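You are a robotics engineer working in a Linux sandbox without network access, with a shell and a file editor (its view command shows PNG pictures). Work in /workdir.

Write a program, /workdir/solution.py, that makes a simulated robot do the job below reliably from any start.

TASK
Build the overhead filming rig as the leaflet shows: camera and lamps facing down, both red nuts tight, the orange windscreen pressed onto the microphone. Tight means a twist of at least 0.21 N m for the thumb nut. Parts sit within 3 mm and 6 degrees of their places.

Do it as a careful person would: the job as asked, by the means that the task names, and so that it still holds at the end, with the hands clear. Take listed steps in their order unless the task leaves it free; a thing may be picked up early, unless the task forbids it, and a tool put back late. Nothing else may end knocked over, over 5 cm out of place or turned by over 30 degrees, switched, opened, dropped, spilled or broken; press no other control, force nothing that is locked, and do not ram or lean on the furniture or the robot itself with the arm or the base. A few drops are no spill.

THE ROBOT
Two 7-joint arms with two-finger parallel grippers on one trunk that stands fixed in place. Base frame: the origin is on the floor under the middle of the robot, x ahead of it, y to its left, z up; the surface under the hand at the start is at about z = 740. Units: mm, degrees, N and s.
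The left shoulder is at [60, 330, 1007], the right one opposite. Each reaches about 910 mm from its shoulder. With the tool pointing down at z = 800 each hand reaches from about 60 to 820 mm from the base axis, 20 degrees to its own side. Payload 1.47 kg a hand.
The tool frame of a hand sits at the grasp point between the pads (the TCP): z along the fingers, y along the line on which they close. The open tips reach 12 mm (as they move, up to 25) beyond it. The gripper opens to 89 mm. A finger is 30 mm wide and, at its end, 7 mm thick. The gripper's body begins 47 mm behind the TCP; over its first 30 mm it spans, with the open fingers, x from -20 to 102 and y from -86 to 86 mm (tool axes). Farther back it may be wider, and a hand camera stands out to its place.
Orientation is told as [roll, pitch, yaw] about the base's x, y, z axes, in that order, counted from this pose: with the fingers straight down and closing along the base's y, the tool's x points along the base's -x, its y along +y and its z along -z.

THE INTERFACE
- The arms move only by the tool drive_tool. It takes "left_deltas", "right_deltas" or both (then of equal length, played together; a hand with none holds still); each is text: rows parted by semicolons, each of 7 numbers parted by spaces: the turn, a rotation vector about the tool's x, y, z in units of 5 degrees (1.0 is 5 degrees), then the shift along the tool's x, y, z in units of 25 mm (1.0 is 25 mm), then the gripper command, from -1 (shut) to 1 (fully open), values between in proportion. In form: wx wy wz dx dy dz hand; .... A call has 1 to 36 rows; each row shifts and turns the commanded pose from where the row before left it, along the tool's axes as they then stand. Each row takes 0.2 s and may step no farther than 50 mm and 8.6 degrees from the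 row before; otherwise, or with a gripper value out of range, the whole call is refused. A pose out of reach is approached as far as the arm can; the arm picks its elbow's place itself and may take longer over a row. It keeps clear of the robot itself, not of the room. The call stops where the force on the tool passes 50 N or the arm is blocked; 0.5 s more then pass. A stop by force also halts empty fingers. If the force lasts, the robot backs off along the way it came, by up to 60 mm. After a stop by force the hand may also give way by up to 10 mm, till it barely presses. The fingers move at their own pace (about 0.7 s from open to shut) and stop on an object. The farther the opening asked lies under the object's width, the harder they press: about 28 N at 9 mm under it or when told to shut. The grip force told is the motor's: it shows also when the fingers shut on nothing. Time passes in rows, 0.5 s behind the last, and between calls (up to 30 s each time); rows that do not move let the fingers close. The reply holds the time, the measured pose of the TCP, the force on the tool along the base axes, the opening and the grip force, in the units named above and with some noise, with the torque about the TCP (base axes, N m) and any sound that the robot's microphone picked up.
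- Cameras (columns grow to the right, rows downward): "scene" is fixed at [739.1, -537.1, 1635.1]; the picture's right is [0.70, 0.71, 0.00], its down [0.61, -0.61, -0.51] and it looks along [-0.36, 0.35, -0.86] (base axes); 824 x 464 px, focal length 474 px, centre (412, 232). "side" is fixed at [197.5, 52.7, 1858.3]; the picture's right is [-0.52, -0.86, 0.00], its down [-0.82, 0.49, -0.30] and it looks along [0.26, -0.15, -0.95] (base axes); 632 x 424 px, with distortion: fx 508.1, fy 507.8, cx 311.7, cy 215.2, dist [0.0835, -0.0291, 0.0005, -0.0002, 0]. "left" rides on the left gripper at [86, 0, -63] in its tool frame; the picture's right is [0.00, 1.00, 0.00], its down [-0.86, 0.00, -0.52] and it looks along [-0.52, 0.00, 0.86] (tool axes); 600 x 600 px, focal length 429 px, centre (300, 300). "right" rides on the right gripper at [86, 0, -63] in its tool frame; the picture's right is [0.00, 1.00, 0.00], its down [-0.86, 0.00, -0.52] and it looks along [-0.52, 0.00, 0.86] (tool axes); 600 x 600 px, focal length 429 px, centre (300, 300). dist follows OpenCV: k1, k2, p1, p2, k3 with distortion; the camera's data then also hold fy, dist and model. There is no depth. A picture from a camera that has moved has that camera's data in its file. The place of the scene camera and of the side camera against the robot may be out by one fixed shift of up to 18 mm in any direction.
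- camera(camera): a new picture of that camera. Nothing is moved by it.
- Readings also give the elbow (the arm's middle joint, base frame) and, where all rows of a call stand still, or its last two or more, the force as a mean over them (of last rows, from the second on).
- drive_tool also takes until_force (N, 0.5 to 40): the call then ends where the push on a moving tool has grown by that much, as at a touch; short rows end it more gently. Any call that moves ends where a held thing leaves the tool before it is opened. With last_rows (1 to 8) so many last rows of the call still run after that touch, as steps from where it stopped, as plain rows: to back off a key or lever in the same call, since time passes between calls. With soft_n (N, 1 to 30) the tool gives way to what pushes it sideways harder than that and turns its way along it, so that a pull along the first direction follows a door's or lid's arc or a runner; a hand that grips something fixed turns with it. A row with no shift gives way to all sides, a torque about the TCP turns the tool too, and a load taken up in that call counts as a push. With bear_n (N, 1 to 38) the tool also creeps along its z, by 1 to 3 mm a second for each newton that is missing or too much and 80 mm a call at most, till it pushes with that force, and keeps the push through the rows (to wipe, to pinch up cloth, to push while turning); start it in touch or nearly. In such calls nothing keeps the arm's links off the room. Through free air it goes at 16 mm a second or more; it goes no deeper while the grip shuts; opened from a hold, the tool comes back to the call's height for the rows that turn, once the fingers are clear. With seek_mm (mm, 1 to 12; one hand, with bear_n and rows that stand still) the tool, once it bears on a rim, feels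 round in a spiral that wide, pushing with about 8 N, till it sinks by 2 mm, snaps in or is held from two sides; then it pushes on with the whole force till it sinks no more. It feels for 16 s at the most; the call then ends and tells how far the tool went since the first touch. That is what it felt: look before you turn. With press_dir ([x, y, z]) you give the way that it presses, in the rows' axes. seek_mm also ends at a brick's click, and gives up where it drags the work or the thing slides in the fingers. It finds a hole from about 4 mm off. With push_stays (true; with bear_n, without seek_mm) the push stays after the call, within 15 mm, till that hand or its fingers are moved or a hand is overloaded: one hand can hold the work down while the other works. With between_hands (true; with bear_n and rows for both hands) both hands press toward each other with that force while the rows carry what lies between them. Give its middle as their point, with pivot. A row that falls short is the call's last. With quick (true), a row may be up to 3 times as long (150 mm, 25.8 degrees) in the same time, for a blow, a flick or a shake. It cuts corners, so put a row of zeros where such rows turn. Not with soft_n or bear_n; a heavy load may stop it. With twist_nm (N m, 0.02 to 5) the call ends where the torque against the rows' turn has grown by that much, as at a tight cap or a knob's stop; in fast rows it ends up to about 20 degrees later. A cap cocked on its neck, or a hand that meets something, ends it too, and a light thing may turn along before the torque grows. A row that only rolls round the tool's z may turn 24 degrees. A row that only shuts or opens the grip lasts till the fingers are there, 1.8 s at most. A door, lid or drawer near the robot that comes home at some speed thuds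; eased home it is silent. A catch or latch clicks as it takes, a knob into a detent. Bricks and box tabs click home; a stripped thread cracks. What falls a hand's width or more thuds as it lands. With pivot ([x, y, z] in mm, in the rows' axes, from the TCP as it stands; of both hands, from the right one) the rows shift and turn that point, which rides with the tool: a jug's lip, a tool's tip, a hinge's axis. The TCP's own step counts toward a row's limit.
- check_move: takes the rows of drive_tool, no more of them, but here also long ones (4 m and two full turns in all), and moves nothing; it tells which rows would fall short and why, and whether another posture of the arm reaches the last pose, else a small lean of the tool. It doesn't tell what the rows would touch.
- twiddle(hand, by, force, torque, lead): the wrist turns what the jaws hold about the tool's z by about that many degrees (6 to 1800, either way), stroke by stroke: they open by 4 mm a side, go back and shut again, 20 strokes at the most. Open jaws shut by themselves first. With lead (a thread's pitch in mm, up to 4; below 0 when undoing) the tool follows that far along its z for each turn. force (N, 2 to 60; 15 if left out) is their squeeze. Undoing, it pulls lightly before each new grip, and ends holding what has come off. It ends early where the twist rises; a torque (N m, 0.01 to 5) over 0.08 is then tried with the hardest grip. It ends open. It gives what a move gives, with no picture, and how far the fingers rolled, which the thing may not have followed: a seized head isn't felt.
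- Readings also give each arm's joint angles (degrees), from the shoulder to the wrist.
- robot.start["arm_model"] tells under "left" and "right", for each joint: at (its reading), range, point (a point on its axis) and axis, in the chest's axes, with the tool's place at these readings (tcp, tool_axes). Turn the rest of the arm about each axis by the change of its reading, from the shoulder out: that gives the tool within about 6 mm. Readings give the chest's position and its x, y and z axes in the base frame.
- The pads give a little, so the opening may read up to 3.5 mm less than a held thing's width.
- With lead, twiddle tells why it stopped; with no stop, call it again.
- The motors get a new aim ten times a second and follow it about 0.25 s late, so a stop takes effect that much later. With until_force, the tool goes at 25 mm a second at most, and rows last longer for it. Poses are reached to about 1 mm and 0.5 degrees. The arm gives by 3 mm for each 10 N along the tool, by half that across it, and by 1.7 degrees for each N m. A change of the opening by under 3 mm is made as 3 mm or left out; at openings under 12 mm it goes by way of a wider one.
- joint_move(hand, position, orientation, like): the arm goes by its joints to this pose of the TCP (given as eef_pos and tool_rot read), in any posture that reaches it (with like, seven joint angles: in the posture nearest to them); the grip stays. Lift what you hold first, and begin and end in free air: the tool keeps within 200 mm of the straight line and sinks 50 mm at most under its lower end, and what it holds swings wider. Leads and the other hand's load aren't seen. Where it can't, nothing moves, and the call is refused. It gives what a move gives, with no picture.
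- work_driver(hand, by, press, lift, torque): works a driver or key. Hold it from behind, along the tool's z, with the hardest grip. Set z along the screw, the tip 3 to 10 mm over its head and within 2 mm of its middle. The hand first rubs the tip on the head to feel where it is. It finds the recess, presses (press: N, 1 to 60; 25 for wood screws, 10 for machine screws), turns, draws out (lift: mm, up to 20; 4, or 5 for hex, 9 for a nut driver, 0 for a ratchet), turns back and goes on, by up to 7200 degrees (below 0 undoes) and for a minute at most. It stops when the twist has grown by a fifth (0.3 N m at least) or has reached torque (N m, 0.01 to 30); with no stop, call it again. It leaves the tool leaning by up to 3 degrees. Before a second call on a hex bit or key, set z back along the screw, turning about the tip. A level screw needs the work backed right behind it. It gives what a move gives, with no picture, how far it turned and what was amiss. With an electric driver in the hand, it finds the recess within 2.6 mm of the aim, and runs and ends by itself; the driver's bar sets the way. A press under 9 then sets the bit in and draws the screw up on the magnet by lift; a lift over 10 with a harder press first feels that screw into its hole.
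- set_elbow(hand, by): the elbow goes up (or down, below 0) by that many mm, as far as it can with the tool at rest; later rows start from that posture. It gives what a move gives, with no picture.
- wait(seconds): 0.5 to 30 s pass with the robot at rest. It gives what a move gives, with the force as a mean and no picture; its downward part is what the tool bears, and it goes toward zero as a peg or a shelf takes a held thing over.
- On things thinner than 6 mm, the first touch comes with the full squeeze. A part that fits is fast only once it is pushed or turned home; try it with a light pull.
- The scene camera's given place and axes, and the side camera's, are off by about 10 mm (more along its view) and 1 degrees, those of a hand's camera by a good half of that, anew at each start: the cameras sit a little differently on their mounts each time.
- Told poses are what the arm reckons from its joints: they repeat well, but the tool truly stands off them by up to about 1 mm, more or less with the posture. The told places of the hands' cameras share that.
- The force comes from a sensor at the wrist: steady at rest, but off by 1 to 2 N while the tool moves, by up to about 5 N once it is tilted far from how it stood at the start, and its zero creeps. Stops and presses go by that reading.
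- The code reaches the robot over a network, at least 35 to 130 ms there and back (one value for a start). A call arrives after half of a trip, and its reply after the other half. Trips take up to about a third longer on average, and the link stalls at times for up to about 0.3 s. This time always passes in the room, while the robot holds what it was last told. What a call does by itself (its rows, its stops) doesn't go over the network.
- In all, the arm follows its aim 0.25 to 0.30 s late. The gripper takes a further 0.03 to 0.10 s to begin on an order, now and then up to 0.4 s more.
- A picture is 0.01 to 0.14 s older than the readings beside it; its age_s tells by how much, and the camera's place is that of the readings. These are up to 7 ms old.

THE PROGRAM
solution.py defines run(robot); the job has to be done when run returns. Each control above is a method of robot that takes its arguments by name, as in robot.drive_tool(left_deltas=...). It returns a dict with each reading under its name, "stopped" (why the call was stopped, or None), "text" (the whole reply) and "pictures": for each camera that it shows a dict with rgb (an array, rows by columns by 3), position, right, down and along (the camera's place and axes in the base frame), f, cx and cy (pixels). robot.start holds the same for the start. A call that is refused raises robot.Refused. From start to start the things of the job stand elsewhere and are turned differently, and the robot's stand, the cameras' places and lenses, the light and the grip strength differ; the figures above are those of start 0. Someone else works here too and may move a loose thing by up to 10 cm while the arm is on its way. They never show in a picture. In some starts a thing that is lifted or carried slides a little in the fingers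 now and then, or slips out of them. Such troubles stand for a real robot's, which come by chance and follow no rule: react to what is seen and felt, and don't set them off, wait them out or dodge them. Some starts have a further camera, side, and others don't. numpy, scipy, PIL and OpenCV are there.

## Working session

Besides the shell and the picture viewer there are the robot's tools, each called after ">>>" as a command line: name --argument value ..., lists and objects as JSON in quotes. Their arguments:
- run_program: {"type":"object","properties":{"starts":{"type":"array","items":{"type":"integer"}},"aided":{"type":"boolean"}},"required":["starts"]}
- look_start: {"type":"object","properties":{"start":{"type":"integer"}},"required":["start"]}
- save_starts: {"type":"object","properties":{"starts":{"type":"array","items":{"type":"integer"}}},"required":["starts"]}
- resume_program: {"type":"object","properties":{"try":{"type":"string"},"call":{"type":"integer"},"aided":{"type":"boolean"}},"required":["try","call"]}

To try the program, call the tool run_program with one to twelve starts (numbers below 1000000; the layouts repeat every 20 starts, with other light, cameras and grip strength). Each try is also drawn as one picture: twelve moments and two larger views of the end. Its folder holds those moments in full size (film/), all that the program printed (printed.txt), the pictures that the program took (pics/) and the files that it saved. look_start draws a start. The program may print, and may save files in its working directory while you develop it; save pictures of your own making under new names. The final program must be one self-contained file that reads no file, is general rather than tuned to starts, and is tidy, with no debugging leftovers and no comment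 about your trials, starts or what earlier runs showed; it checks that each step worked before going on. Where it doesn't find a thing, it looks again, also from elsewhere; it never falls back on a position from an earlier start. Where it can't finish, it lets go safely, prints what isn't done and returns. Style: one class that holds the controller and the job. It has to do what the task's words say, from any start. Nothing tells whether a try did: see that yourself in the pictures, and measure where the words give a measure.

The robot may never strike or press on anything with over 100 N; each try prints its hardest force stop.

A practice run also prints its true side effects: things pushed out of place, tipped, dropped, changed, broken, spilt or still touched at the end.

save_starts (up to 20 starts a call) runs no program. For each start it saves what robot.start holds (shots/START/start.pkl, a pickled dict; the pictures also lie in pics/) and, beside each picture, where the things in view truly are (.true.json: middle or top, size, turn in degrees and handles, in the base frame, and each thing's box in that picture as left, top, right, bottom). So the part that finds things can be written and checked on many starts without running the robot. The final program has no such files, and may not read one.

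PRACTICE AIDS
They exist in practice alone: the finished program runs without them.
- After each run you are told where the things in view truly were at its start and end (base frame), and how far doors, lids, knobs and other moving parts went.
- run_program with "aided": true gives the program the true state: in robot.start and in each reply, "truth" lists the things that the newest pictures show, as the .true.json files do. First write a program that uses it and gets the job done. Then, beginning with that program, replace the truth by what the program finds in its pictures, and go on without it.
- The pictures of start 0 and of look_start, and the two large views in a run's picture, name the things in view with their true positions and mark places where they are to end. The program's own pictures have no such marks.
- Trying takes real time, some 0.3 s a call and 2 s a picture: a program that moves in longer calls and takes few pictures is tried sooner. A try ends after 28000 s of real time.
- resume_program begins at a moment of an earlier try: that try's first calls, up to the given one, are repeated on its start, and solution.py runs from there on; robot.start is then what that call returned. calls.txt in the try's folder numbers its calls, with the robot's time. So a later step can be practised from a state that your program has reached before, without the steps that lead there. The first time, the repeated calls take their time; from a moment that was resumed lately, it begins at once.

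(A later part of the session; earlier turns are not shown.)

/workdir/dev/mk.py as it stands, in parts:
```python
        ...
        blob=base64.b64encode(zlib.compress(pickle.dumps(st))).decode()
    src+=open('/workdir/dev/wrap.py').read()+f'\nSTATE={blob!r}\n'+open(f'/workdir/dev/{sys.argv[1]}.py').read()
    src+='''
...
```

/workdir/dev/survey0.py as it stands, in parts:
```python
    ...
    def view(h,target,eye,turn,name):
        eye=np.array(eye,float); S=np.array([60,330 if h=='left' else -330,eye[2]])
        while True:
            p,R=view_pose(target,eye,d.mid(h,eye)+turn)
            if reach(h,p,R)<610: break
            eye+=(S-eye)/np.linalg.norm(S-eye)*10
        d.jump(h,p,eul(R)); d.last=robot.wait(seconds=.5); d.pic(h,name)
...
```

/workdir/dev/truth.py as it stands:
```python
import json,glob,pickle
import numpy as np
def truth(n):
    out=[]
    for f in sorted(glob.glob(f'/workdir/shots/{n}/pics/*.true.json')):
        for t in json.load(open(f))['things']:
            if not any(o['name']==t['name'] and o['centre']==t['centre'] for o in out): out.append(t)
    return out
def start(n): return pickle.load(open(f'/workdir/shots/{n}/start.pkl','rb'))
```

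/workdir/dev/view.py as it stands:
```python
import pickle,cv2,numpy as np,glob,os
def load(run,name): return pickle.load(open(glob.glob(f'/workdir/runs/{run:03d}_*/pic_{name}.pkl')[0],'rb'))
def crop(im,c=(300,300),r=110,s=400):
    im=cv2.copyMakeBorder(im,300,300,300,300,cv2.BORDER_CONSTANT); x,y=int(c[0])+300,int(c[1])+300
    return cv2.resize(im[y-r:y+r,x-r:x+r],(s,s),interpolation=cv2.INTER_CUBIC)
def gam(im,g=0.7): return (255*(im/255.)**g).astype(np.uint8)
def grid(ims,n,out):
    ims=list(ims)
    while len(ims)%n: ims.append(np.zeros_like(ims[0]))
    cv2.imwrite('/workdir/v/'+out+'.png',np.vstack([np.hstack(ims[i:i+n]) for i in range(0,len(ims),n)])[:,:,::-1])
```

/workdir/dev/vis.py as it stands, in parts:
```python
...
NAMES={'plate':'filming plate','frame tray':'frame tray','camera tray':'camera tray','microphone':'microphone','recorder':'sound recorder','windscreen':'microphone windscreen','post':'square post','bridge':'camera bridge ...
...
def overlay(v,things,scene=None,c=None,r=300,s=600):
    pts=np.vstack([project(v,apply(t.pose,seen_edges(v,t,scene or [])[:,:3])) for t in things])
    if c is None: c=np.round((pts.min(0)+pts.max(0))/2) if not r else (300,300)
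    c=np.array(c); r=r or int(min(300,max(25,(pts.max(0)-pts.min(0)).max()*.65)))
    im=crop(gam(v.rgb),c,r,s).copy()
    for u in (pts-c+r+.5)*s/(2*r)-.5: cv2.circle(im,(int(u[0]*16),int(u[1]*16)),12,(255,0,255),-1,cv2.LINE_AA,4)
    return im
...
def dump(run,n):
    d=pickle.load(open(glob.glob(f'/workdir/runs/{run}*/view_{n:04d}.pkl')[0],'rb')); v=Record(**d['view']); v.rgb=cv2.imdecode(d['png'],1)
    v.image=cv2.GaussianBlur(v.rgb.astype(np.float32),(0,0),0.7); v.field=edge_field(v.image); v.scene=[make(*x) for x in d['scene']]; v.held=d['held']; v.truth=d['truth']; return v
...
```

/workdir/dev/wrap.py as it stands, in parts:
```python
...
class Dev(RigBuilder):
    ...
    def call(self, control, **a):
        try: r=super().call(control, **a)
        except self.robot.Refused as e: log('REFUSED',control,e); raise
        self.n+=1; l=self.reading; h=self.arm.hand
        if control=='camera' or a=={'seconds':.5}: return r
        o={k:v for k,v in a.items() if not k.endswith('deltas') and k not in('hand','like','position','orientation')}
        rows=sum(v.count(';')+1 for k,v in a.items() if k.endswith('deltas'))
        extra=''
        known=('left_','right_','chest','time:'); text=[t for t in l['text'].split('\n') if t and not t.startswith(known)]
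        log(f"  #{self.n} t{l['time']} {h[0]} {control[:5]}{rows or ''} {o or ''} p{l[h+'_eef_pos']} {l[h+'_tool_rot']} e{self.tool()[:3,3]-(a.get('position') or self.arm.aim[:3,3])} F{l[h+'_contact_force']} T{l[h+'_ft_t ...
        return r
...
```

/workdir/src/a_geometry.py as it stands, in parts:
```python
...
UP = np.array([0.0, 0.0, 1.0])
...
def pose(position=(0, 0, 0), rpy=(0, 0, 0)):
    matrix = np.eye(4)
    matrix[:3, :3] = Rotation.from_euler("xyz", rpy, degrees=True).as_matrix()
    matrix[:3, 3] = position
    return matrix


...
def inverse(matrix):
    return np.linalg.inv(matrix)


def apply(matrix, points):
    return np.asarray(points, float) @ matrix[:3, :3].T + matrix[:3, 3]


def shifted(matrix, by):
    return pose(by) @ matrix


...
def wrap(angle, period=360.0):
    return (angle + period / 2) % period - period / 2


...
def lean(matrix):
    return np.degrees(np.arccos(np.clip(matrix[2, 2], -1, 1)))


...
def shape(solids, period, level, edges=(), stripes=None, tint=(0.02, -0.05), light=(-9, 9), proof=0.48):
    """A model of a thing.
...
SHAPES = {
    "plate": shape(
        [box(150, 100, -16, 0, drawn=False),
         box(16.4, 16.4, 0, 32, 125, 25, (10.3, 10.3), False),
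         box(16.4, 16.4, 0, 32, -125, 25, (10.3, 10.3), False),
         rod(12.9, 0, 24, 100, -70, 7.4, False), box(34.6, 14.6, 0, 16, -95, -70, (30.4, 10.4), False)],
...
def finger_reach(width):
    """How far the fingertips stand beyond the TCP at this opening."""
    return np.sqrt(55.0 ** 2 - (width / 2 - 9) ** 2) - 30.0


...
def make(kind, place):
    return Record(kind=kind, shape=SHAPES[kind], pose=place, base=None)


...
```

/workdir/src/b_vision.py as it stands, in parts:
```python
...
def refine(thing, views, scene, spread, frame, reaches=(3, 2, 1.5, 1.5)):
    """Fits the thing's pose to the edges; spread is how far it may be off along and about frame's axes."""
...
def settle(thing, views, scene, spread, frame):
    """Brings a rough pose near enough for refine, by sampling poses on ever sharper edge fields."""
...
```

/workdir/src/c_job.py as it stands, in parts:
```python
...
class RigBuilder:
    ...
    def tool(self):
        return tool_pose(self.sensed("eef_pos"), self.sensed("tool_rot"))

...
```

>>> resume_program --try "014_start0" --call 53 --aided true

```text
start 0: the program ran to its end; ended at 225 s after 109 calls; force stops 0; side effects: none; picture: runs/016_start0/film.png
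truly, at the start (base frame, mm): filming plate middle [450.0, -28.0, 764.0], turned -176.0 degrees; camera bridge middle [477.0, 367.0, 757.0], turned 1.0 degrees; square post middle [520.0, 210.0, 833.0], turned -89.0 degrees; lamp diffuser middle [383.0, -296.0, 756.0], turned -85.0 degrees; puck lamp middle [488.0, -287.0, 764.0], turned -85.0 degrees; square post middle [521.0, 145.0, 833.0], turned -89.0 degrees; lamp diffuser middle [389.0, -371.0, 756.0], turned -85.0 degrees; puck lamp middle [494.0, -362.0, 764.0], turned -85.0 degrees; video camera middle [285.0, -324.0, 765.0], turned -85.0 degrees; camera battery middle [295.0, -439.0, 759.0], turned -85.0 degrees; sound recorder middle [449.0, -441.0, 770.0], turned 5.0 degrees; microphone middle [431.0, 143.0, 784.0], turned -89.0 degrees; thumb nut middle [294.0, 210.0, 752.0], turned -89.0 degrees; thumb nut middle [296.0, 142.0, 752.0], turned -89.0 degrees; microphone windscreen middle [380.0, 207.0, 761.0], turned -89.0 degrees; camera tray middle [394.0, -370.0, 748.0], turned -85.0 degrees
truly, at the end (base frame, mm): filming plate middle [450.0, -28.0, 764.0], turned -176.0 degrees; camera bridge middle [477.0, 368.0, 756.0], turned 1.0 degrees; square post middle [677.0, -38.0, 771.0], turned -86.0 degrees; lamp diffuser middle [383.0, -296.0, 756.0], turned -85.0 degrees; puck lamp middle [488.0, -287.0, 764.0], turned -85.0 degrees; square post middle [522.0, 141.0, 833.0], turned -89.0 degrees; lamp diffuser middle [389.0, -371.0, 756.0], turned -85.0 degrees; puck lamp middle [494.0, -362.0, 764.0], turned -85.0 degrees; video camera middle [285.0, -324.0, 765.0], turned -85.0 degrees; camera battery middle [295.0, -439.0, 759.0], turned -85.0 degrees; sound recorder middle [541.0,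 48.0, 782.0], turned 4.0 degrees; microphone middle [346.0, 35.0, 796.0], turned 18.0 degrees; thumb nut middle [296.0, 207.0, 752.0], turned -89.0 degrees; thumb nut middle [296.0, 139.0, 752.0], turned -89.0 degrees; microphone windscreen middle [346.0, 34.0, 837.0], turned -129.0 degrees; frame tray middle [410.0, 224.0, 754.0], turned -89.0 degrees
EXC <run_path>.Setback: the post is no longer where it was
```

```bash
cd /workdir && dev/lg | cut -c1-220
```

```text
PLAN microphone left w 12 tilt 0 0.2s
  #54 t87.6 r joint  p[369.3, -400.6, 1120.3] [-0.3, 0.3, -179.9] e[-0.7 -0.6  0.3] F[0.2, -0.1, 0.4] T[0.02, 0.04, 0.0] w88.8 J[-12, -30, 0, 119, 0, 90, -12]
  #55 t89.7 l drive1  p[369.7, 399.7, 1120.1] [-0.1, -0.1, 179.8] e[-0.3 -0.3  0.1] F[0.3, 0.3, 0.1] T[-0.05, 0.04, -0.01] w24.5 J[-11, -29, 0, 119, 0, 90, -12] left joints allow a turn about the tool's z of: [240.0, -27
  #56 t91.8 l joint  p[430.9, 143.9, 929.0] [0.1, -0.1, 76.6] e[ 0.3 -0.4 -0.7] F[0.1, -0.4, -0.1] T[0.06, 0.01, 0.0] w24.5 J[25, -7, 0, 132, 0, 55, -76]
  #57 t92.7 l joint  p[430.1, 144.7, 879.8] [0.1, 0.0, 76.7] e[-0.5  0.4  0.1] F[0.2, -0.3, 0.2] T[0.04, 0.02, 0.0] w24.5 J[25, -3, 1, 136, 0, 47, -76]
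  #59 picture
track microphone True [0.58, 0.66] [431.6 145.9 744.3] [-0.  -1.7 76.7] moved [ 0.9  1.6 -0.9] [-0.  -1.7 -0. ] vs truth [ 0.3  1.8 -0.2] tilt 0
  #60 t94.8 l drive1  p[430.9, 143.1, 869.0] [0.0, -1.5, 76.8] e[-0.  -0.2  0.3] F[0.2, -0.6, 0.1] T[0.08, 0.03, 0.0] w24.5 J[25, -1, 1, 136, -2, 45, -74] left joints allow a turn about the tool's z of: [100.0, -250.0]
  #61 t96.6 l drive6 {'until_force': 8} p[430.5, 143.1, 839.5] [0.0, -1.5, 76.8] e[-0.4 -0.2 -0.2] F[0.0, -0.2, 0.2] T[0.04, 0.01, 0.0] w24.5 J[25, 1, 1, 138, -2, 40, -74] left joints allow a turn about the tool's z of: 
  #62 t97.8 l drive3  p[431.5, 144.2, 839.9] [0.1, -2.2, 76.8] e[0.6 0.9 0.2] F[-0.2, 0.0, 0.2] T[0.0, -0.03, 0.0] w24.5 J[25, 1, 1, 137, -3, 41, -73] left joints allow a turn about the tool's z of: [100.0, -250.0]
  #63 t98.9 l drive3  p[430.8, 142.7, 836.9] [0.0, -1.5, 76.3] e[-0.1 -0.6  0.2] F[0.1, 0.1, -0.2] T[-0.02, 0.02, 0.0] w24.5 J[25, 1, 1, 138, -2, 40, -74] left joints allow a turn about the tool's z of: [100.0, -250.0]
  #64 t100.1 l drive3  p[430.7, 143.2, 833.9] [-0.3, -1.9, 76.8] e[-0.2 -0.1  0.2] F[0.2, -0.2, 0.2] T[0.04, 0.03, 0.0] w24.5 J[25, 2, 1, 138, -3, 39, -73] left joints allow a turn about the tool's z of: [100.0, -250.0]
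  #65 t101.1 l drive1  p[430.7, 143.2, 833.9] [-0.3, -1.9, 76.8] e[-0.2 -0.1  0.2] F[0.2, 0.0, 0.2] T[0.02, 0.02, 0.0] w12.0 J[25, 2, 1, 138, -3, 39, -73] left joints allow a turn about the tool's z of: [100.0, -250.0]
  #66 t102.5 l drive4  p[430.6, 143.4, 874.0] [-0.3, -1.9, 76.8] e[-0.3  0.1  0.3] F[0.0, -0.3, -0.3] T[0.05, -0.01, 0.01] w12.0 J[25, -2, 1, 136, -2, 46, -73] left joints allow a turn about the tool's z of: [100.0, -250
  #68 picture
hold microphone [0.71, 0.7] d[-0.7 -0.3  0.1] r[-0.2  0.5  0. ] vs truth [0.2 1.5 0.1] tilt 0
  #69 t107.1 l joint  p[320.1, 32.5, 944.1] [0.1, -0.6, -176.0] e[-0.3 -0.2 -0.3] F[0.1, -0.2, -0.4] T[0.03, 0.01, -0.01] w12.0 J[44, -12, 3, 134, 1, 58, 51]
  #70 t108.1 l joint  p[320.5, 32.3, 895.0] [0.1, -0.6, -176.0] e[ 0.1 -0.4  0.6] F[0.2, -0.3, -0.4] T[0.05, 0.04, 0.0] w12.0 J[44, -8, 4, 138, 1, 49, 51]
  #72 picture
hold microphone [0.77, 0.75] d[-0.1 -0.   0.2] r[-0.   0.1  0. ] vs truth [-0.9  0.6 -0.1] tilt 1
track plate True [0.93, 0.93] [450.5 -27.2 756.3] [  -0.    -0.  -175.7] moved [0.4 1.  0.3] [-0.  -0.   0.2] vs truth [0.5 0.8 0.3] tilt 0
  #73 t111.0 l drive5  p[346.0, 35.8, 878.1] [0.4, -0.4, -175.6] e[ 0.3  0.6 -0.4] F[0.1, 0.0, -0.2] T[0.0, 0.01, 0.01] w12.0 J[42, -4, 2, 137, 1, 46, 49] left joints allow a turn about the tool's z of: [220.0, -120.0]
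  #74 t112.2 l drive3  p[345.4, 34.9, 875.6] [0.0, -0.8, -176.1] e[-0.3 -0.3  0.1] F[0.0, -0.1, -0.3] T[0.03, 0.0, 0.0] w12.0 J[42, -3, 2, 136, 1, 47, 48] left joints allow a turn about the tool's z of: [220.0, -120.0]
  #75 t113.4 l drive3  p[345.6, 34.8, 872.6] [0.4, -0.4, -175.5] e[-0.1 -0.4  0.1] F[0.0, -0.1, 0.0] T[0.03, -0.01, 0.0] w12.0 J[42, -3, 3, 137, 1, 45, 49] left joints allow a turn about the tool's z of: [220.0, -120.0]
  #76 t116.4 l drive12 {'until_force': 12, 'soft_n': 3} p[346.5, 34.4, 845.5] [0.4, -0.3, -175.5] e[ 0.8 -0.8  6. ] F[-1.7, 2.2, 10.3] T[0.19, 0.11, 0.0] w12.0 J[42, 0, 3, 139, 0, 40, 49] left joints allow a turn about t
INSERT microphone -0.002976967437462008
  #77 t117.8 l drive1  p[346.4, 34.6, 845.5] [0.3, -0.4, -175.5] e[-0.1  0.2  0. ] F[0.0, 0.0, 0.1] T[0.01, 0.01, 0.02] w23.5 J[42, 0, 3, 139, 0, 41, 49] left joints allow a turn about the tool's z of: [220.0, -120.0]
  #78 t119.2 l drive4  p[345.5, 35.3, 884.7] [0.4, -0.4, -175.5] e[-1.   0.9 -5.8] F[0.1, -0.1, -0.1] T[0.02, 0.02, 0.0] w23.5 J[42, -4, 3, 136, 1, 47, 49] left joints allow a turn about the tool's z of: [220.0, -120.0]
  #80 picture
track microphone True [0.6, 0.62] [346.4  34.8 756.2] [  -0.     0.3 -175.5] moved [-0.4  0.7 -0.1] [-0.2  0.  -0. ] vs truth [ 0.2  0.7 -0.3] tilt 0
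PLAN recorder right w 20 tilt 0 0.1s
  #81 t122.7 l joint  p[369.5, 400.0, 1120.1] [-0.1, -0.1, -179.8] e[-0.5  0.   0.1] F[0.0, 0.0, -0.2] T[0.01, 0.0, 0.01] w23.5 J[-12, -29, 0, 119, 0, 90, -12]
  #82 t124.3 r drive1  p[370.1, -399.9, 1120.2] [0.1, 0.0, -179.9] e[0.1 0.1 0.2] F[-0.2, -0.7, 0.0] T[0.11, -0.03, -0.01] w32.5 J[-12, -29, 0, 119, 0, 90, -12] right joints allow a turn about the tool's z of: [270.0, -2
  #83 t126.1 r joint  p[447.9, -440.9, 835.1] [0.0, -0.1, -174.0] e[-0.3  0.2 -0.6] F[-0.3, -0.4, -0.3] T[0.06, -0.04, -0.01] w32.5 J[-11, 0, -4, 141, 0, 39, -21]
  #85 picture
track recorder True [0.75, 0.8] [ 447.2 -441.2  742.4] [  -0.    -0.3 -175.1] moved [-1.  -0.1 -1.3] [-0.  -0.3 -1.2] vs truth [-1.7 -0.2 -1.9] tilt 0
  #86 t128.2 r drive1  p[447.1, -441.2, 824.1] [-0.3, -0.2, -175.1] e[-0.3 -0.  -0.3] F[0.0, -0.4, -0.1] T[0.06, -0.01, -0.01] w32.5 J[-11, 1, -4, 141, 0, 37, -21] right joints allow a turn about the tool's z of: [190.0,
  #87 t130.0 r drive6 {'until_force': 8} p[447.7, -441.2, 795.8] [-0.3, -0.2, -175.0] e[ 0.3 -0.   0.4] F[0.2, -0.5, -0.1] T[0.08, 0.03, -0.01] w32.5 J[-11, 5, -4, 142, 1, 32, -22] right joints allow a turn about the too
  #88 t131.2 r drive3  p[446.8, -440.8, 794.8] [0.4, -0.3, -175.0] e[-0.6  0.4 -0.6] F[0.1, -0.6, 0.0] T[0.08, 0.01, -0.01] w32.5 J[-11, 5, -4, 142, 0, 31, -20] right joints allow a turn about the tool's z of: [200.0, -1
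  #89 t132.4 r drive3  p[447.7, -441.7, 793.0] [0.1, -0.6, -175.5] e[ 0.3 -0.5  0.6] F[-0.2, -0.4, 0.0] T[0.06, -0.03, -0.01] w32.5 J[-11, 6, -4, 142, 0, 32, -20] right joints allow a turn about the tool's z of: [200.0, 
  #90 t133.6 r drive3  p[447.5, -441.3, 788.9] [-0.5, 0.0, -175.0] e[ 0.1 -0.1 -0.5] F[-0.1, -0.4, -0.1] T[0.06, -0.01, -0.01] w32.5 J[-12, 6, -4, 142, 1, 30, -22] right joints allow a turn about the tool's z of: [200.0,
  #91 t134.6 r drive1  p[447.6, -441.2, 789.0] [-0.5, 0.0, -175.0] e[ 0.2 -0.  -0.4] F[0.0, -0.4, 0.0] T[0.09, -0.02, -0.01] w20.0 J[-12, 6, -4, 142, 1, 30, -22] right joints allow a turn about the tool's z of: [200.0, -
  #92 t135.9 r drive4  p[446.9, -441.1, 829.0] [-0.5, 0.0, -175.0] e[-0.5  0.1 -0.4] F[-0.3, -0.5, -1.0] T[0.07, -0.05, -0.02] w20.0 J[-11, 0, -4, 141, 0, 38, -21] right joints allow a turn about the tool's z of: [190.0,
  #94 picture
hold recorder [0.54, 0.62] d[0.3 0.  0.9] r[ 0.3 -0.5 -0.3] vs truth [-1.   0.3 -1.4] tilt 0
  #95 t138.6 r joint  p[495.1, -455.2, 998.0] [3.4, 9.1, -174.8] e[-0.2 -0.3 -0.3] F[-0.1, -0.7, -0.9] T[0.1, -0.03, 0.0] w20.0 J[-11, -11, -4, 126, 0, 55, -20]
  #96 t140.5 r joint  p[514.5, 48.1, 842.3] [-0.5, 0.5, -175.5] e[-0.5  0.7 -1.1] F[0.0, -0.4, -1.2] T[0.05, 0.01, -0.02] w20.0 J[39, 30, 0, 97, 0, 52, 35]
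  #98 picture
hold recorder [0.58, 0.62] d[ 0.2 -0.  -0.1] r[ 0. -0.  0.] vs truth [-1.3 -0.3 -1.2] tilt 1
track plate True [0.83, 0.86] [450.4 -28.5 756.2] [  -0.    -0.  -175.9] moved [-0.  -1.3 -0.1] [ 0.  -0.  -0.2] vs truth [ 0.4 -0.5  0.2] tilt 0
  #99 t143.5 r drive5  p[540.7, 47.6, 827.1] [-0.3, 0.6, -175.4] e[ 0.4 -0.2 -0.2] F[-0.1, -0.5, -1.0] T[0.07, -0.01, -0.01] w20.0 J[37, 35, 0, 91, 0, 52, 33] right joints allow a turn about the tool's z of: [170.0, -230
  #100 t144.7 r drive3  p[540.1, 48.4, 824.7] [0.0, 0.3, -175.9] e[-0.2  0.6  0.4] F[-0.1, -0.5, -1.0] T[0.07, -0.02, -0.02] w20.0 J[37, 35, 0, 91, 0, 53, 34] right joints allow a turn about the tool's z of: [170.0, -240
  #101 t145.8 r drive3  p[540.7, 47.3, 821.2] [-0.7, 0.3, -175.4] e[ 0.4 -0.5 -0.1] F[-0.2, -0.7, -1.1] T[0.1, -0.04, -0.01] w20.0 J[37, 35, 0, 91, 0, 51, 33] right joints allow a turn about the tool's z of: [170.0, -240
  #102 t148.2 r drive9 {'until_force': 12, 'soft_n': 3} p[540.1, 47.8, 801.2] [-0.5, 0.1, -175.5] e[-0.2 -0.   4.9] F[-4.0, -3.1, 8.1] T[-0.14, 0.21, -0.05] w20.0 J[37, 37, 0, 92, 0, 49, 33] right joints allow a turn abo
INSERT recorder -1.0860048116624057
  #103 t149.6 r drive1  p[540.1, 47.7, 801.1] [-0.5, 0.0, -175.5] e[ 0.  -0.1 -0.1] F[0.0, -0.3, -0.5] T[0.04, -0.01, -0.01] w32.0 J[37, 37, 0, 92, 0, 50, 33] right joints allow a turn about the tool's z of: [170.0, -240
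  #104 t151.0 r drive4  p[539.3, 47.0, 840.6] [-0.8, 0.4, -175.5] e[-0.8 -0.8 -5.6] F[-0.1, -0.4, -0.3] T[0.06, -0.01, -0.01] w32.0 J[37, 33, 1, 91, 0, 53, 33] right joints allow a turn about the tool's z of: [170.0, -23
  #106 picture
track recorder True [0.66, 0.66] [539.9  48.2 755.1] [  -0.4   -0.4 -175.3] moved [0.3 0.  0.1] [-0.2 -0.   0.5] vs truth [-0.9  0.  -1.2] tilt 0
PLAN windscreen left w 28 tilt 0 0.4s
  #107 t154.8 r joint  p[369.7, -399.6, 1119.8] [-0.1, 0.1, -179.9] e[-0.3  0.4 -0.2] F[-0.2, -0.4, -0.1] T[0.07, -0.02, -0.01] w32.0 J[-12, -30, 0, 119, 0, 90, -12]
  #108 t156.0 l drive1  p[369.8, 400.2, 1119.8] [-0.1, -0.1, -179.9] e[-0.2  0.2 -0.2] F[0.2, 0.1, 0.0] T[0.0, 0.03, 0.01] w39.5 J[-12, -29, 0, 119, 0, 90, -12] left joints allow a turn about the tool's z of: [240.0, -27
  #109 t158.3 l joint  p[377.8, 207.0, 818.3] [0.0, -0.1, -135.0] e[-0.9 -0.1 -0.6] F[0.4, -0.2, 0.0] T[0.03, 0.05, 0.02] w39.5 J[19, -8, 1, 154, 0, 34, 65]
  #111 picture
track windscreen True [0.61, 0.61] [379.5 207.4 744.5] [  -0.1    0.  -135. ] moved [ 0.9  0.2 -0.2] [-0.1  0.   0. ] vs truth [-0.5  0.3  0.7] tilt 0
  #112 t160.4 l drive1  p[379.5, 207.6, 808.5] [0.0, -0.2, -135.0] e[-0.1  0.3 -0.1] F[0.1, 0.0, 0.0] T[-0.01, 0.01, 0.01] w39.5 J[19, -6, 1, 154, 0, 32, 65] left joints allow a turn about the tool's z of: [240.0, -110.0
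  #113 t162.2 l drive6 {'until_force': 8} p[379.7, 207.4, 778.8] [0.0, -0.2, -135.0] e[ 0.1  0.1 -0.4] F[0.3, -0.6, 0.4] T[0.08, 0.03, 0.01] w39.5 J[19, 0, 1, 155, 0, 25, 65] left joints allow a turn about the tool's z o
  #114 t163.4 l drive3  p[379.8, 207.2, 779.9] [0.1, 0.3, -135.0] e[ 0.2 -0.1  0.7] F[0.2, -0.1, 0.1] T[0.03, 0.03, 0.02] w39.5 J[19, -1, 1, 155, 0, 25, 66] left joints allow a turn about the tool's z of: [240.0, -100.0]
  #115 t164.6 l drive3  p[379.0, 207.4, 776.1] [-0.4, -0.2, -135.0] e[-0.6  0.1 -0.1] F[0.2, -0.1, -0.1] T[0.02, 0.02, 0.01] w39.5 J[19, 0, 1, 154, 0, 25, 66] left joints allow a turn about the tool's z of: [240.0, -100.
  #116 t165.7 l drive3  p[379.3, 207.5, 772.9] [0.1, -0.1, -135.0] e[-0.3  0.2 -0.3] F[0.4, -0.1, 0.1] T[0.02, 0.05, 0.01] w39.5 J[19, 0, 1, 155, 0, 24, 65] left joints allow a turn about the tool's z of: [240.0, -100.0]
  #117 t166.7 l drive1  p[379.3, 207.5, 772.9] [0.1, -0.1, -135.0] e[-0.3  0.2 -0.3] F[0.3, -0.2, 0.2] T[0.03, 0.03, 0.01] w27.5 J[19, 0, 1, 155, 0, 24, 65] left joints allow a turn about the tool's z of: [240.0, -100.0]
  #118 t168.1 l drive4  p[379.4, 207.3, 813.1] [-0.2, 0.0, -135.0] e[-0.2 -0.  -0.1] F[0.0, 0.0, 0.0] T[0.0, -0.01, 0.01] w27.5 J[19, -7, 1, 154, 0, 33, 65] left joints allow a turn about the tool's z of: [250.0, -110.0]
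  #120 picture
hold windscreen [0.47, 0.49] d[ 0.3 -0.  -0.1] r[-0.1  0.   0. ] vs truth [ 0.   0.2 -0. ] tilt 0
  #121 t170.8 l joint  p[455.7, 178.1, 980.1] [9.2, 4.0, -134.6] e[ 0.3 -0.1  0.1] F[0.7, -0.1, -0.1] T[0.03, 0.08, 0.01] w27.5 J[18, -16, 2, 134, 1, 51, 65]
  #122 t172.9 l joint  p[321.6, 32.0, 889.9] [0.2, 0.4, -175.5] e[ 0.2  0.2 -0.1] F[0.0, -0.1, -0.1] T[0.02, -0.01, 0.02] w27.5 J[46, -8, 1, 139, 0, 48, 53]
  #124 picture
hold windscreen [0.49, 0.5] d[-0.  -0.   0.1] r[-0.  -0.2 -0. ] vs truth [-0.6  0.1  0.2] tilt 1
track plate True [0.92, 0.92] [450.6 -27.  756.3] [  -0.    -0.  -175.8] moved [0.2 1.6 0.1] [-0.  -0.   0.1] vs truth [0.6 1.  0.3] tilt 0
track microphone True [0.54, 0.59] [344.9  35.3 755.2] [  -0.3   -0.7 -175.5] moved [-1.7  0.3 -0.9] [-0.2 -1.   0. ] vs truth [-0.6  1.2 -1.3] tilt 0
  #125 t176.8 l drive5  p[345.7, 34.5, 873.2] [-0.4, -0.3, -175.6] e[-0.5 -0.4  0.1] F[0.2, -0.2, -0.1] T[0.03, 0.02, 0.0] w27.5 J[45, -3, 0, 137, 0, 46, 50] left joints allow a turn about the tool's z of: [220.0, -120.0
  #126 t178.0 l drive3  p[346.6, 35.2, 870.2] [-0.1, -0.7, -175.6] e[0.4 0.3 0.1] F[0.2, -0.2, 0.1] T[0.03, 0.03, 0.01] w27.5 J[45, -2, 0, 137, 0, 46, 49] left joints allow a turn about the tool's z of: [220.0, -120.0]
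  #127 t179.2 l drive3  p[346.0, 34.5, 867.0] [-0.1, -0.7, -175.6] e[-0.2 -0.4 -0.1] F[0.3, -0.3, 0.1] T[0.05, 0.05, 0.01] w27.5 J[45, -2, 0, 137, 0, 45, 49] left joints allow a turn about the tool's z of: [220.0, -120.0
  #128 t181.7 l drive9 {'until_force': 14, 'soft_n': 3} p[347.0, 34.0, 849.3] [0.0, -0.5, -175.6] e[ 0.8 -0.9  8.2] F[-0.3, 0.3, 2.2] T[0.07, 0.0, 0.01] w27.5 J[45, 0, 0, 138, 0, 42, 49] left joints allow a turn about th
INSERT windscreen 2.2488545380891765
  #129 t182.7 l drive1  p[347.1, 34.1, 848.0] [0.0, -0.5, -175.6] e[ 0.1  0.1 -1.3] F[0.1, -0.2, 0.0] T[0.03, 0.01, 0.01] w39.5 J[45, 0, 0, 138, 0, 41, 49] left joints allow a turn about the tool's z of: [220.0, -120.0]
  #130 t184.1 l drive4  p[347.3, 34.1, 893.9] [0.1, -0.5, -175.6] e[ 0.3  0.1 -0.8] F[0.2, -0.3, 0.1] T[0.05, 0.02, 0.01] w39.5 J[44, -5, 1, 135, 0, 49, 49] left joints allow a turn about the tool's z of: [220.0, -120.0]
  #132 picture
track windscreen True [0.61, 0.65] [346.2  34.8 820.5] [   0.1   -0.1 -175.6] moved [-0.3  0.8  0. ] [ 0.2  0.6 -0. ] vs truth [0.2 0.9 0.7] tilt 0
== checkpoint 132 
PLAN post left w 20 tilt 0 0.1s
  #133 t186.5 l drive1  p[347.3, 34.1, 893.7] [0.0, -0.5, -175.6] e[ 0.3  0.1 -1. ] F[0.0, -0.2, 0.1] T[0.04, 0.0, 0.02] w32.5 J[44, -5, 1, 135, 0, 50, 49] left joints allow a turn about the tool's z of: [220.0, -120.0]
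  #134 t188.7 l joint  p[518.4, 210.7, 1012.6] [-0.2, -0.1, -179.0] e[-0.4 -0.4  0.5] F[0.1, -0.1, 0.2] T[0.02, 0.0, 0.01] w32.5 J[28, 0, -14, 110, 0, 70, 15]
  #135 t190.6 l joint  p[519.4, 210.7, 962.6] [0.1, 0.0, -178.9] e[ 0.6 -0.4  0.5] F[0.0, 0.0, 0.2] T[0.0, -0.01, 0.01] w32.5 J[28, 1, -13, 116, 0, 62, 15]
  #137 picture
track post True [0.74, 0.77] [518.7 210.9 743.5] [   0.    -0.  -178.4] moved [-0.1 -0.2 -0.6] [ 0.  -0.   0.6] vs truth [-1.3  0.9 -0.5] tilt 0
  #138 t193.1 l drive1  p[518.8, 210.8, 951.0] [0.0, -0.1, -178.5] e[ 0.  -0.1 -0.5] F[0.5, -0.4, 0.2] T[0.07, 0.07, 0.01] w32.5 J[28, 1, -13, 117, 0, 60, 15] left joints allow a turn about the tool's z of: [190.0, -160.
  #139 t195.6 l drive10 {'until_force': 8} p[518.4, 210.8, 901.8] [0.0, -0.1, -178.4] e[-0.4 -0.1  0.3] F[0.3, -0.1, 0.1] T[0.02, 0.05, 0.01] w32.5 J[27, 5, -13, 122, 1, 52, 14] left joints allow a turn about the tool's 
  #140 t196.8 l drive3  p[518.4, 210.5, 902.1] [0.0, 0.0, -178.5] e[-0.4 -0.4  0.6] F[0.1, -0.3, 0.2] T[0.05, 0.01, 0.01] w32.5 J[27, 5, -13, 122, 1, 52, 14] left joints allow a turn about the tool's z of: [190.0, -160.0
  #141 t198.0 l drive3  p[519.4, 211.5, 898.1] [0.0, 0.0, -178.5] e[ 0.6  0.6 -0.4] F[0.2, -0.2, 0.3] T[0.03, 0.02, 0.01] w32.5 J[27, 5, -13, 122, 1, 52, 14] left joints allow a turn about the tool's z of: [190.0, -160.0
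  #142 t199.2 l drive3  p[518.5, 210.5, 895.3] [0.0, 0.0, -178.0] e[-0.3 -0.4 -0.2] F[0.1, 0.0, 0.1] T[0.01, 0.02, 0.01] w32.5 J[27, 5, -13, 122, 1, 51, 15] left joints allow a turn about the tool's z of: [190.0, -160.0]
  #143 t200.4 l drive1  p[518.5, 210.6, 895.4] [0.1, 0.0, -178.0] e[-0.3 -0.3 -0.1] F[0.0, -0.1, 0.5] T[-0.01, -0.01, 0.01] w20.0 J[27, 5, -13, 122, 1, 51, 15] left joints allow a turn about the tool's z of: [190.0, -160
  #144 t201.7 l drive4  p[518.7, 210.8, 935.3] [0.2, 0.0, -178.0] e[-0.1 -0.1 -0.2] F[-0.1, -1.0, -1.1] T[-0.02, -0.03, 0.0] w20.0 J[27, 2, -13, 119, 0, 58, 15] left joints allow a turn about the tool's z of: [190.0, -16
  #146 picture
hold post [0.48, 0.54] d[-6.9 -1.2 -0.7] r[-0.5  4.   0.1] vs truth [ 0.1  0.2 23.4] tilt 0
  #147 t205.8 l joint  p[556.1, -43.1, 1015.7] [0.2, -4.0, -175.9] e[ 0.1  1.  -0.3] F[0.2, -0.2, -0.5] T[0.03, 0.02, 0.0] w20.5 J[36, 34, 0, 60, 2, 87, 39]
  #148 t206.9 l joint  p[556.2, -42.8, 966.1] [0.2, -4.0, -175.9] e[0.2 1.3 0.1] F[0.1, -0.2, -0.7] T[0.03, 0.01, 0.0] w20.5 J[36, 33, 0, 70, 2, 79, 39]
  #150 picture
hold post [0.07, 0.23] d[-5.3 -2.1 -0.2] r[-0.7  2.   0.1] vs truth [ 6.5 -0.6 23.3] tilt 7
track plate True [0.93, 0.93] [450.2 -27.4 757. ] [  -0.    -0.  -175.8] moved [-0.5 -0.4  0.7] [ 0. -0. -0.] vs truth [0.2 0.6 1. ] tilt 0
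  #151 t210.7 l drive5  p[579.9, -44.8, 950.1] [1.4, -6.2, -176.0] e[-0.6 -1.7 -0.8] F[0.1, -0.3, -0.6] T[0.06, 0.04, 0.0] w20.0 J[33, 40, 0, 61, 4, 82, 37] left joints allow a turn about the tool's z of: [230.0, -150.0]
  #152 t212.1 l drive3  p[580.9, -43.0, 948.5] [1.2, -6.1, -175.9] e[0.4 0.1 0.6] F[-0.9, -0.4, -0.3] T[-0.02, 0.09, 0.01] w20.0 J[33, 40, 0, 61, 4, 82, 37] left joints allow a turn about the tool's z of: [230.0, -150.0]
  #153 t213.3 l drive3  p[579.5, -42.8, 944.5] [1.1, -5.7, -176.0] e[-1.   0.3 -0.4] F[-1.6, -0.4, -0.4] T[0.02, 0.19, 0.03] w20.0 J[33, 40, 0, 63, 4, 80, 37] left joints allow a turn about the tool's z of: [230.0, -150.
  #154 t215.9 l drive14 {'until_force': 12, 'soft_n': 3} p[583.2, -43.0, 929.0] [1.4, -5.0, -175.9] e[ 2.7  0.1 25.1] F[0.2, 0.0, -0.2] T[0.03, -0.02, 0.01] w20.0 J[33, 40, 0, 65, 4, 77, 37] left joints allow a turn abou
INSERT post 19.074377148101462
  #155 t216.9 l drive1  p[583.2, -43.1, 929.1] [1.4, -5.0, -175.9] e[ 0.  -0.1  0.1] F[0.2, -0.3, -0.1] T[0.05, 0.02, 0.01] w32.5 J[33, 40, 0, 65, 4, 77, 37] left joints allow a turn about the tool's z of: [230.0, -150.0
  #156 t218.7 l drive6  p[582.8, -43.4, 995.0] [1.4, -5.0, -175.9] e[-0.4 -0.4 -0. ] F[0.1, -0.2, -0.3] T[0.04, 0.0, 0.01] w32.5 J[33, 41, 0, 53, 3, 88, 38] left joints allow a turn about the tool's z of: [220.0, -140.0]
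  #158 picture
track post False [0.17, 0.11] [582.  -43.5 776. ] [   0.3    1.  -175.6] moved [0. 0. 0.] [0. 0. 0.] vs truth [-96.5  -5.2  94. ] tilt 108
PLAN post left w 20 tilt 0 0.0s
  #159 t220.9 l drive1  p[582.9, -43.4, 995.4] [1.4, -5.0, -175.9] e[-0.3 -0.4  0.4] F[0.1, -0.1, 0.1] T[0.02, 0.01, 0.01] w32.5 J[33, 41, 0, 53, 3, 88, 38] left joints allow a turn about the tool's z of: [220.0, -140.0]
  #160 t223.9 l joint  p[518.7, 211.3, 962.3] [0.1, 0.0, 91.3] e[-0.1  0.2  0.1] F[0.0, -0.6, 0.1] T[0.1, 0.0, 0.0] w32.5 J[13, 1, 1, 116, 0, 62, -74]
  #162 picture
track post False [0.23, 0.31] [518.8 211.1 744.2] [ 0.  -0.  91.2] moved [0. 0. 0.] [-0. -0. -0.] vs truth [-3.2 70.1  0.2] tilt 0
Traceback (most recent call last):
  File "solution.py", line 1122, in run
    try: experiment(d)
         ~~~~~~~~~~^^^
  File "solution.py", line 1116, in experiment
    posts=[d.fit('post',[p],(x,25,0)) for x in xs]; d.save('posts')
           ~~~~~^^^^^^^^^^^^^^^^^^^^^
  File "solution.py", line 1042, in fit
    self.pick(part, grasp)
    ~~~~~~~~~^^^^^^^^^^^^^
  File "solution.py", line 979, in pick
    raise Setback(f"the {part.kind} is no longer where it was")
<run_path>.Setback: the post is no longer where it was
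```

```bash
cd /workdir && python3 - <<'EOF'
s=open('dev/wrap.py').read()
s=s.replace("known=('left_','right_','chest','time:')","known=('left_','right_','chest','time:','left joints allow','right joints allow')")
open('dev/wrap.py','w').write(s)
EOF
dev/lg | grep -E '^  #(76|102|128|144|147|154) ' | sed 's/.*J\[/J[/' | cut -c1-600
cat > /tmp/a.py <<'EOF'
exec(open('/workdir/dev/vis.py').read())
ims=[gam(dump('016',n).rgb) for n in (137,146,150)]
grid(ims,3,'out')
for n in (137,146,150):
    print([ (t['centre'],t['tilt']) for t in dump('016',n).truth if 'post' in t['name']])
EOF
python3 /tmp/a.py
```

```text
J[42, 0, 3, 139, 0, 40, 49] left joints allow a turn about the tool's z of: [220.0, -120.0]
J[37, 37, 0, 92, 0, 49, 33] right joints allow a turn about the tool's z of: [170.0, -240.0]
J[45, 0, 0, 138, 0, 42, 49] left joints allow a turn about the tool's z of: [220.0, -120.0] stopped in row 9 (left hand): the force on the tool changed by as much as was asked; the commanded pose now lies on the row's line, as far along as the tool got
J[27, 2, -13, 119, 0, 58, 15] left joints allow a turn about the tool's z of: [190.0, -160.0]
J[36, 34, 0, 60, 2, 87, 39]
J[33, 40, 0, 65, 4, 77, 37] left joints allow a turn about the tool's z of: [230.0, -150.0] stopped in row 11 (left hand): the force on the tool changed by as much as was asked; the commanded pose now lies on the row's line, as far along as the tool got
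[([520.0, 210.0, 833.0], 0), ([521.0, 145.0, 833.0], 0)]
[([519.0, 211.0, 848.0], 0), ([521.0, 145.0, 833.0], 0)]
[([548.0, -41.0, 879.0], 7), ([522.0, 141.0, 833.0], 0)]
```

View /workdir/v/out.png

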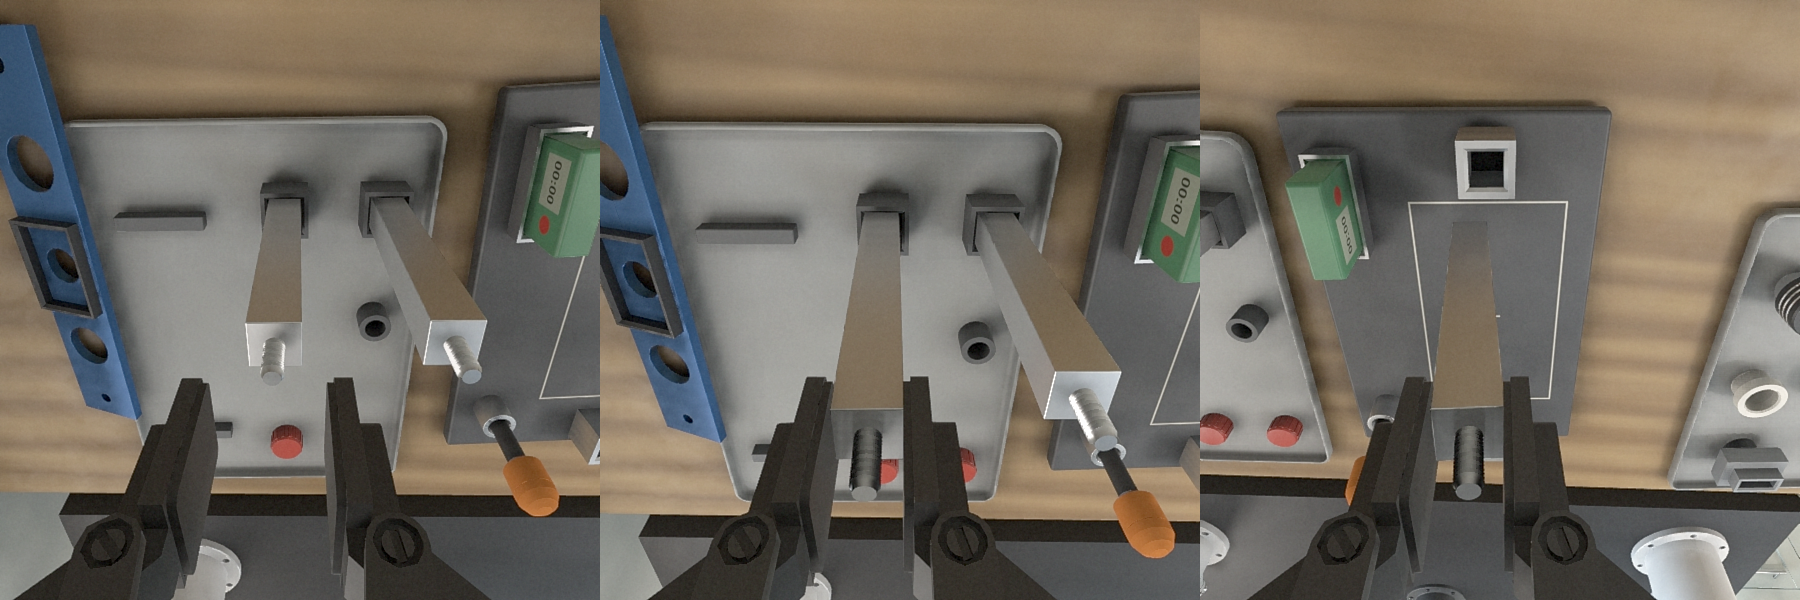

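```bash
cd /workdir && cat >> src/b_vision.py <<'EOF'


def held_pose(kind, expected, view, scene):
    """Where a part sits between the fingers, even after sliding or swinging there, and its support."""
    pads = view.tool @ pose((0, 0, finger_reach(view.width) - 8))
    slides = np.r_[0, np.arange(0, 32, 4)]
    trials = [make(kind, shifted(expected, -slide * UP)) for slide in slides]
    for trial in trials[1:]:
        settle(trial, [view], scene, np.array([2.5, 0.3, 2, 0.3, 5, 0.3]), pads)
    for trial in trials:
        refine(trial, [view], scene, [1, 0.4, 1, 0.4, 1.5, 0.4], pads)
    scores = np.array([support(trial, [view], scene) for trial in trials])
    moved = np.array([np.abs(apply(trial.pose - expected, trial.shape.surface)).max() for trial in trials])
    best = (scores - 0.06 * np.minimum(moved / 4, 1)).argmax()
    return trials[best].pose, scores[best]
EOF
cat > /tmp/a.py <<'EOF'
exec(open('/workdir/dev/vis.py').read())
_s=support; S=[]
def support(*a):
    s=_s(*a); S.append(round(s,2)); return s
ims=[]
for n in (68,72,94,98,120,124,146,150):
    v=dump('016',n); kind,ih=v.held
    if n==150: ih=inverse(v.tool)@shifted(v.tool@inverse(dump('016',146).tool)@P146,(0,0,0))
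    sc=[t for t in v.scene if not (t.kind==kind and np.linalg.norm(t.pose[:2,3]-(v.tool@ih)[:2,3])<400 and t is min([u for u in v.scene if u.kind==kind],key=lambda u:np.linalg.norm(u.pose[:3,3]-[519,211,780])))]
    S.clear(); t0=time.time(); P,s=held_pose(kind,v.tool@ih,v,sc)
    if n==146: P146=P
    c=apply(P,SHAPES[kind].middle); T=min([t for t in v.truth if t['name']==NAMES[kind]],key=lambda t:np.linalg.norm(c-t['centre']))
    print(n,kind,S,round(s,2),c-T['centre'],round(lean(P),1),T['tilt'],f'{time.time()-t0:.1f}s')
    ims.append(overlay(v,[make(kind,P)],sc,r=0,s=400))
grid(ims,4,'out')
EOF
python3 /tmp/a.py
```

```text
68 microphone [np.float64(0.71), np.float64(0.69), np.float64(0.7), np.float64(0.72), np.float64(0.41), np.float64(0.39), np.float64(0.37), np.float64(0.29), np.float64(0.29)] 0.71 [0.24 1.47 0.15] 1.5 0 0.8s
72 microphone [np.float64(0.77), np.float64(0.74), np.float64(0.75), np.float64(0.75), np.float64(0.75), np.float64(0.39), np.float64(0.3), np.float64(0.19), np.float64(0.21)] 0.77 [-0.91  0.6  -0.12] 0.1 1 0.8s
94 recorder [np.float64(0.54), np.float64(0.69), np.float64(0.7), np.float64(0.51), np.float64(0.31), np.float64(0.39), np.float64(0.33), np.float64(0.3), np.float64(0.25)] 0.7 [-1.17  0.21 -1.48] 0.7 0 0.7s
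98 recorder [np.float64(0.58), np.float64(0.63), np.float64(0.63), np.float64(0.4), np.float64(0.41), np.float64(0.34), np.float64(0.33), np.float64(0.28), np.float64(0.29)] 0.63 [-1.51 -0.37 -1.32] 0.1 1 0.8s
120 windscreen [np.float64(0.47), np.float64(0.49), np.float64(0.49), np.float64(0.5), np.float64(0.18), np.float64(0.19), np.float64(0.19), np.float64(0.19), np.float64(0.19)] 0.49 [-0.22  0.04 -0.32] 0.6 0 0.8s
124 windscreen [np.float64(0.49), np.float64(0.48), np.float64(0.49), np.float64(0.49), np.float64(0.17), np.float64(0.14), np.float64(0.18), np.float64(0.19), np.float64(0.2)] 0.49 [-0.56  0.1   0.18] 0.1 1 0.7s
146 post [np.float64(0.49), np.float64(0.46), np.float64(0.51), np.float64(0.31), np.float64(0.45), np.float64(0.66), np.float64(0.67), np.float64(0.66), np.float64(0.57)] 0.67 [0.04 0.33 1.17] 0.5 0 0.7s
150 post [np.float64(0.15), np.float64(0.29), np.float64(0.27), np.float64(0.27), np.float64(0.32), np.float64(0.26), np.float64(0.14), np.float64(0.16), np.float64(0.16)] 0.32 [-33.54  -3.41  -0.13] 25.4 7 0.9s
```

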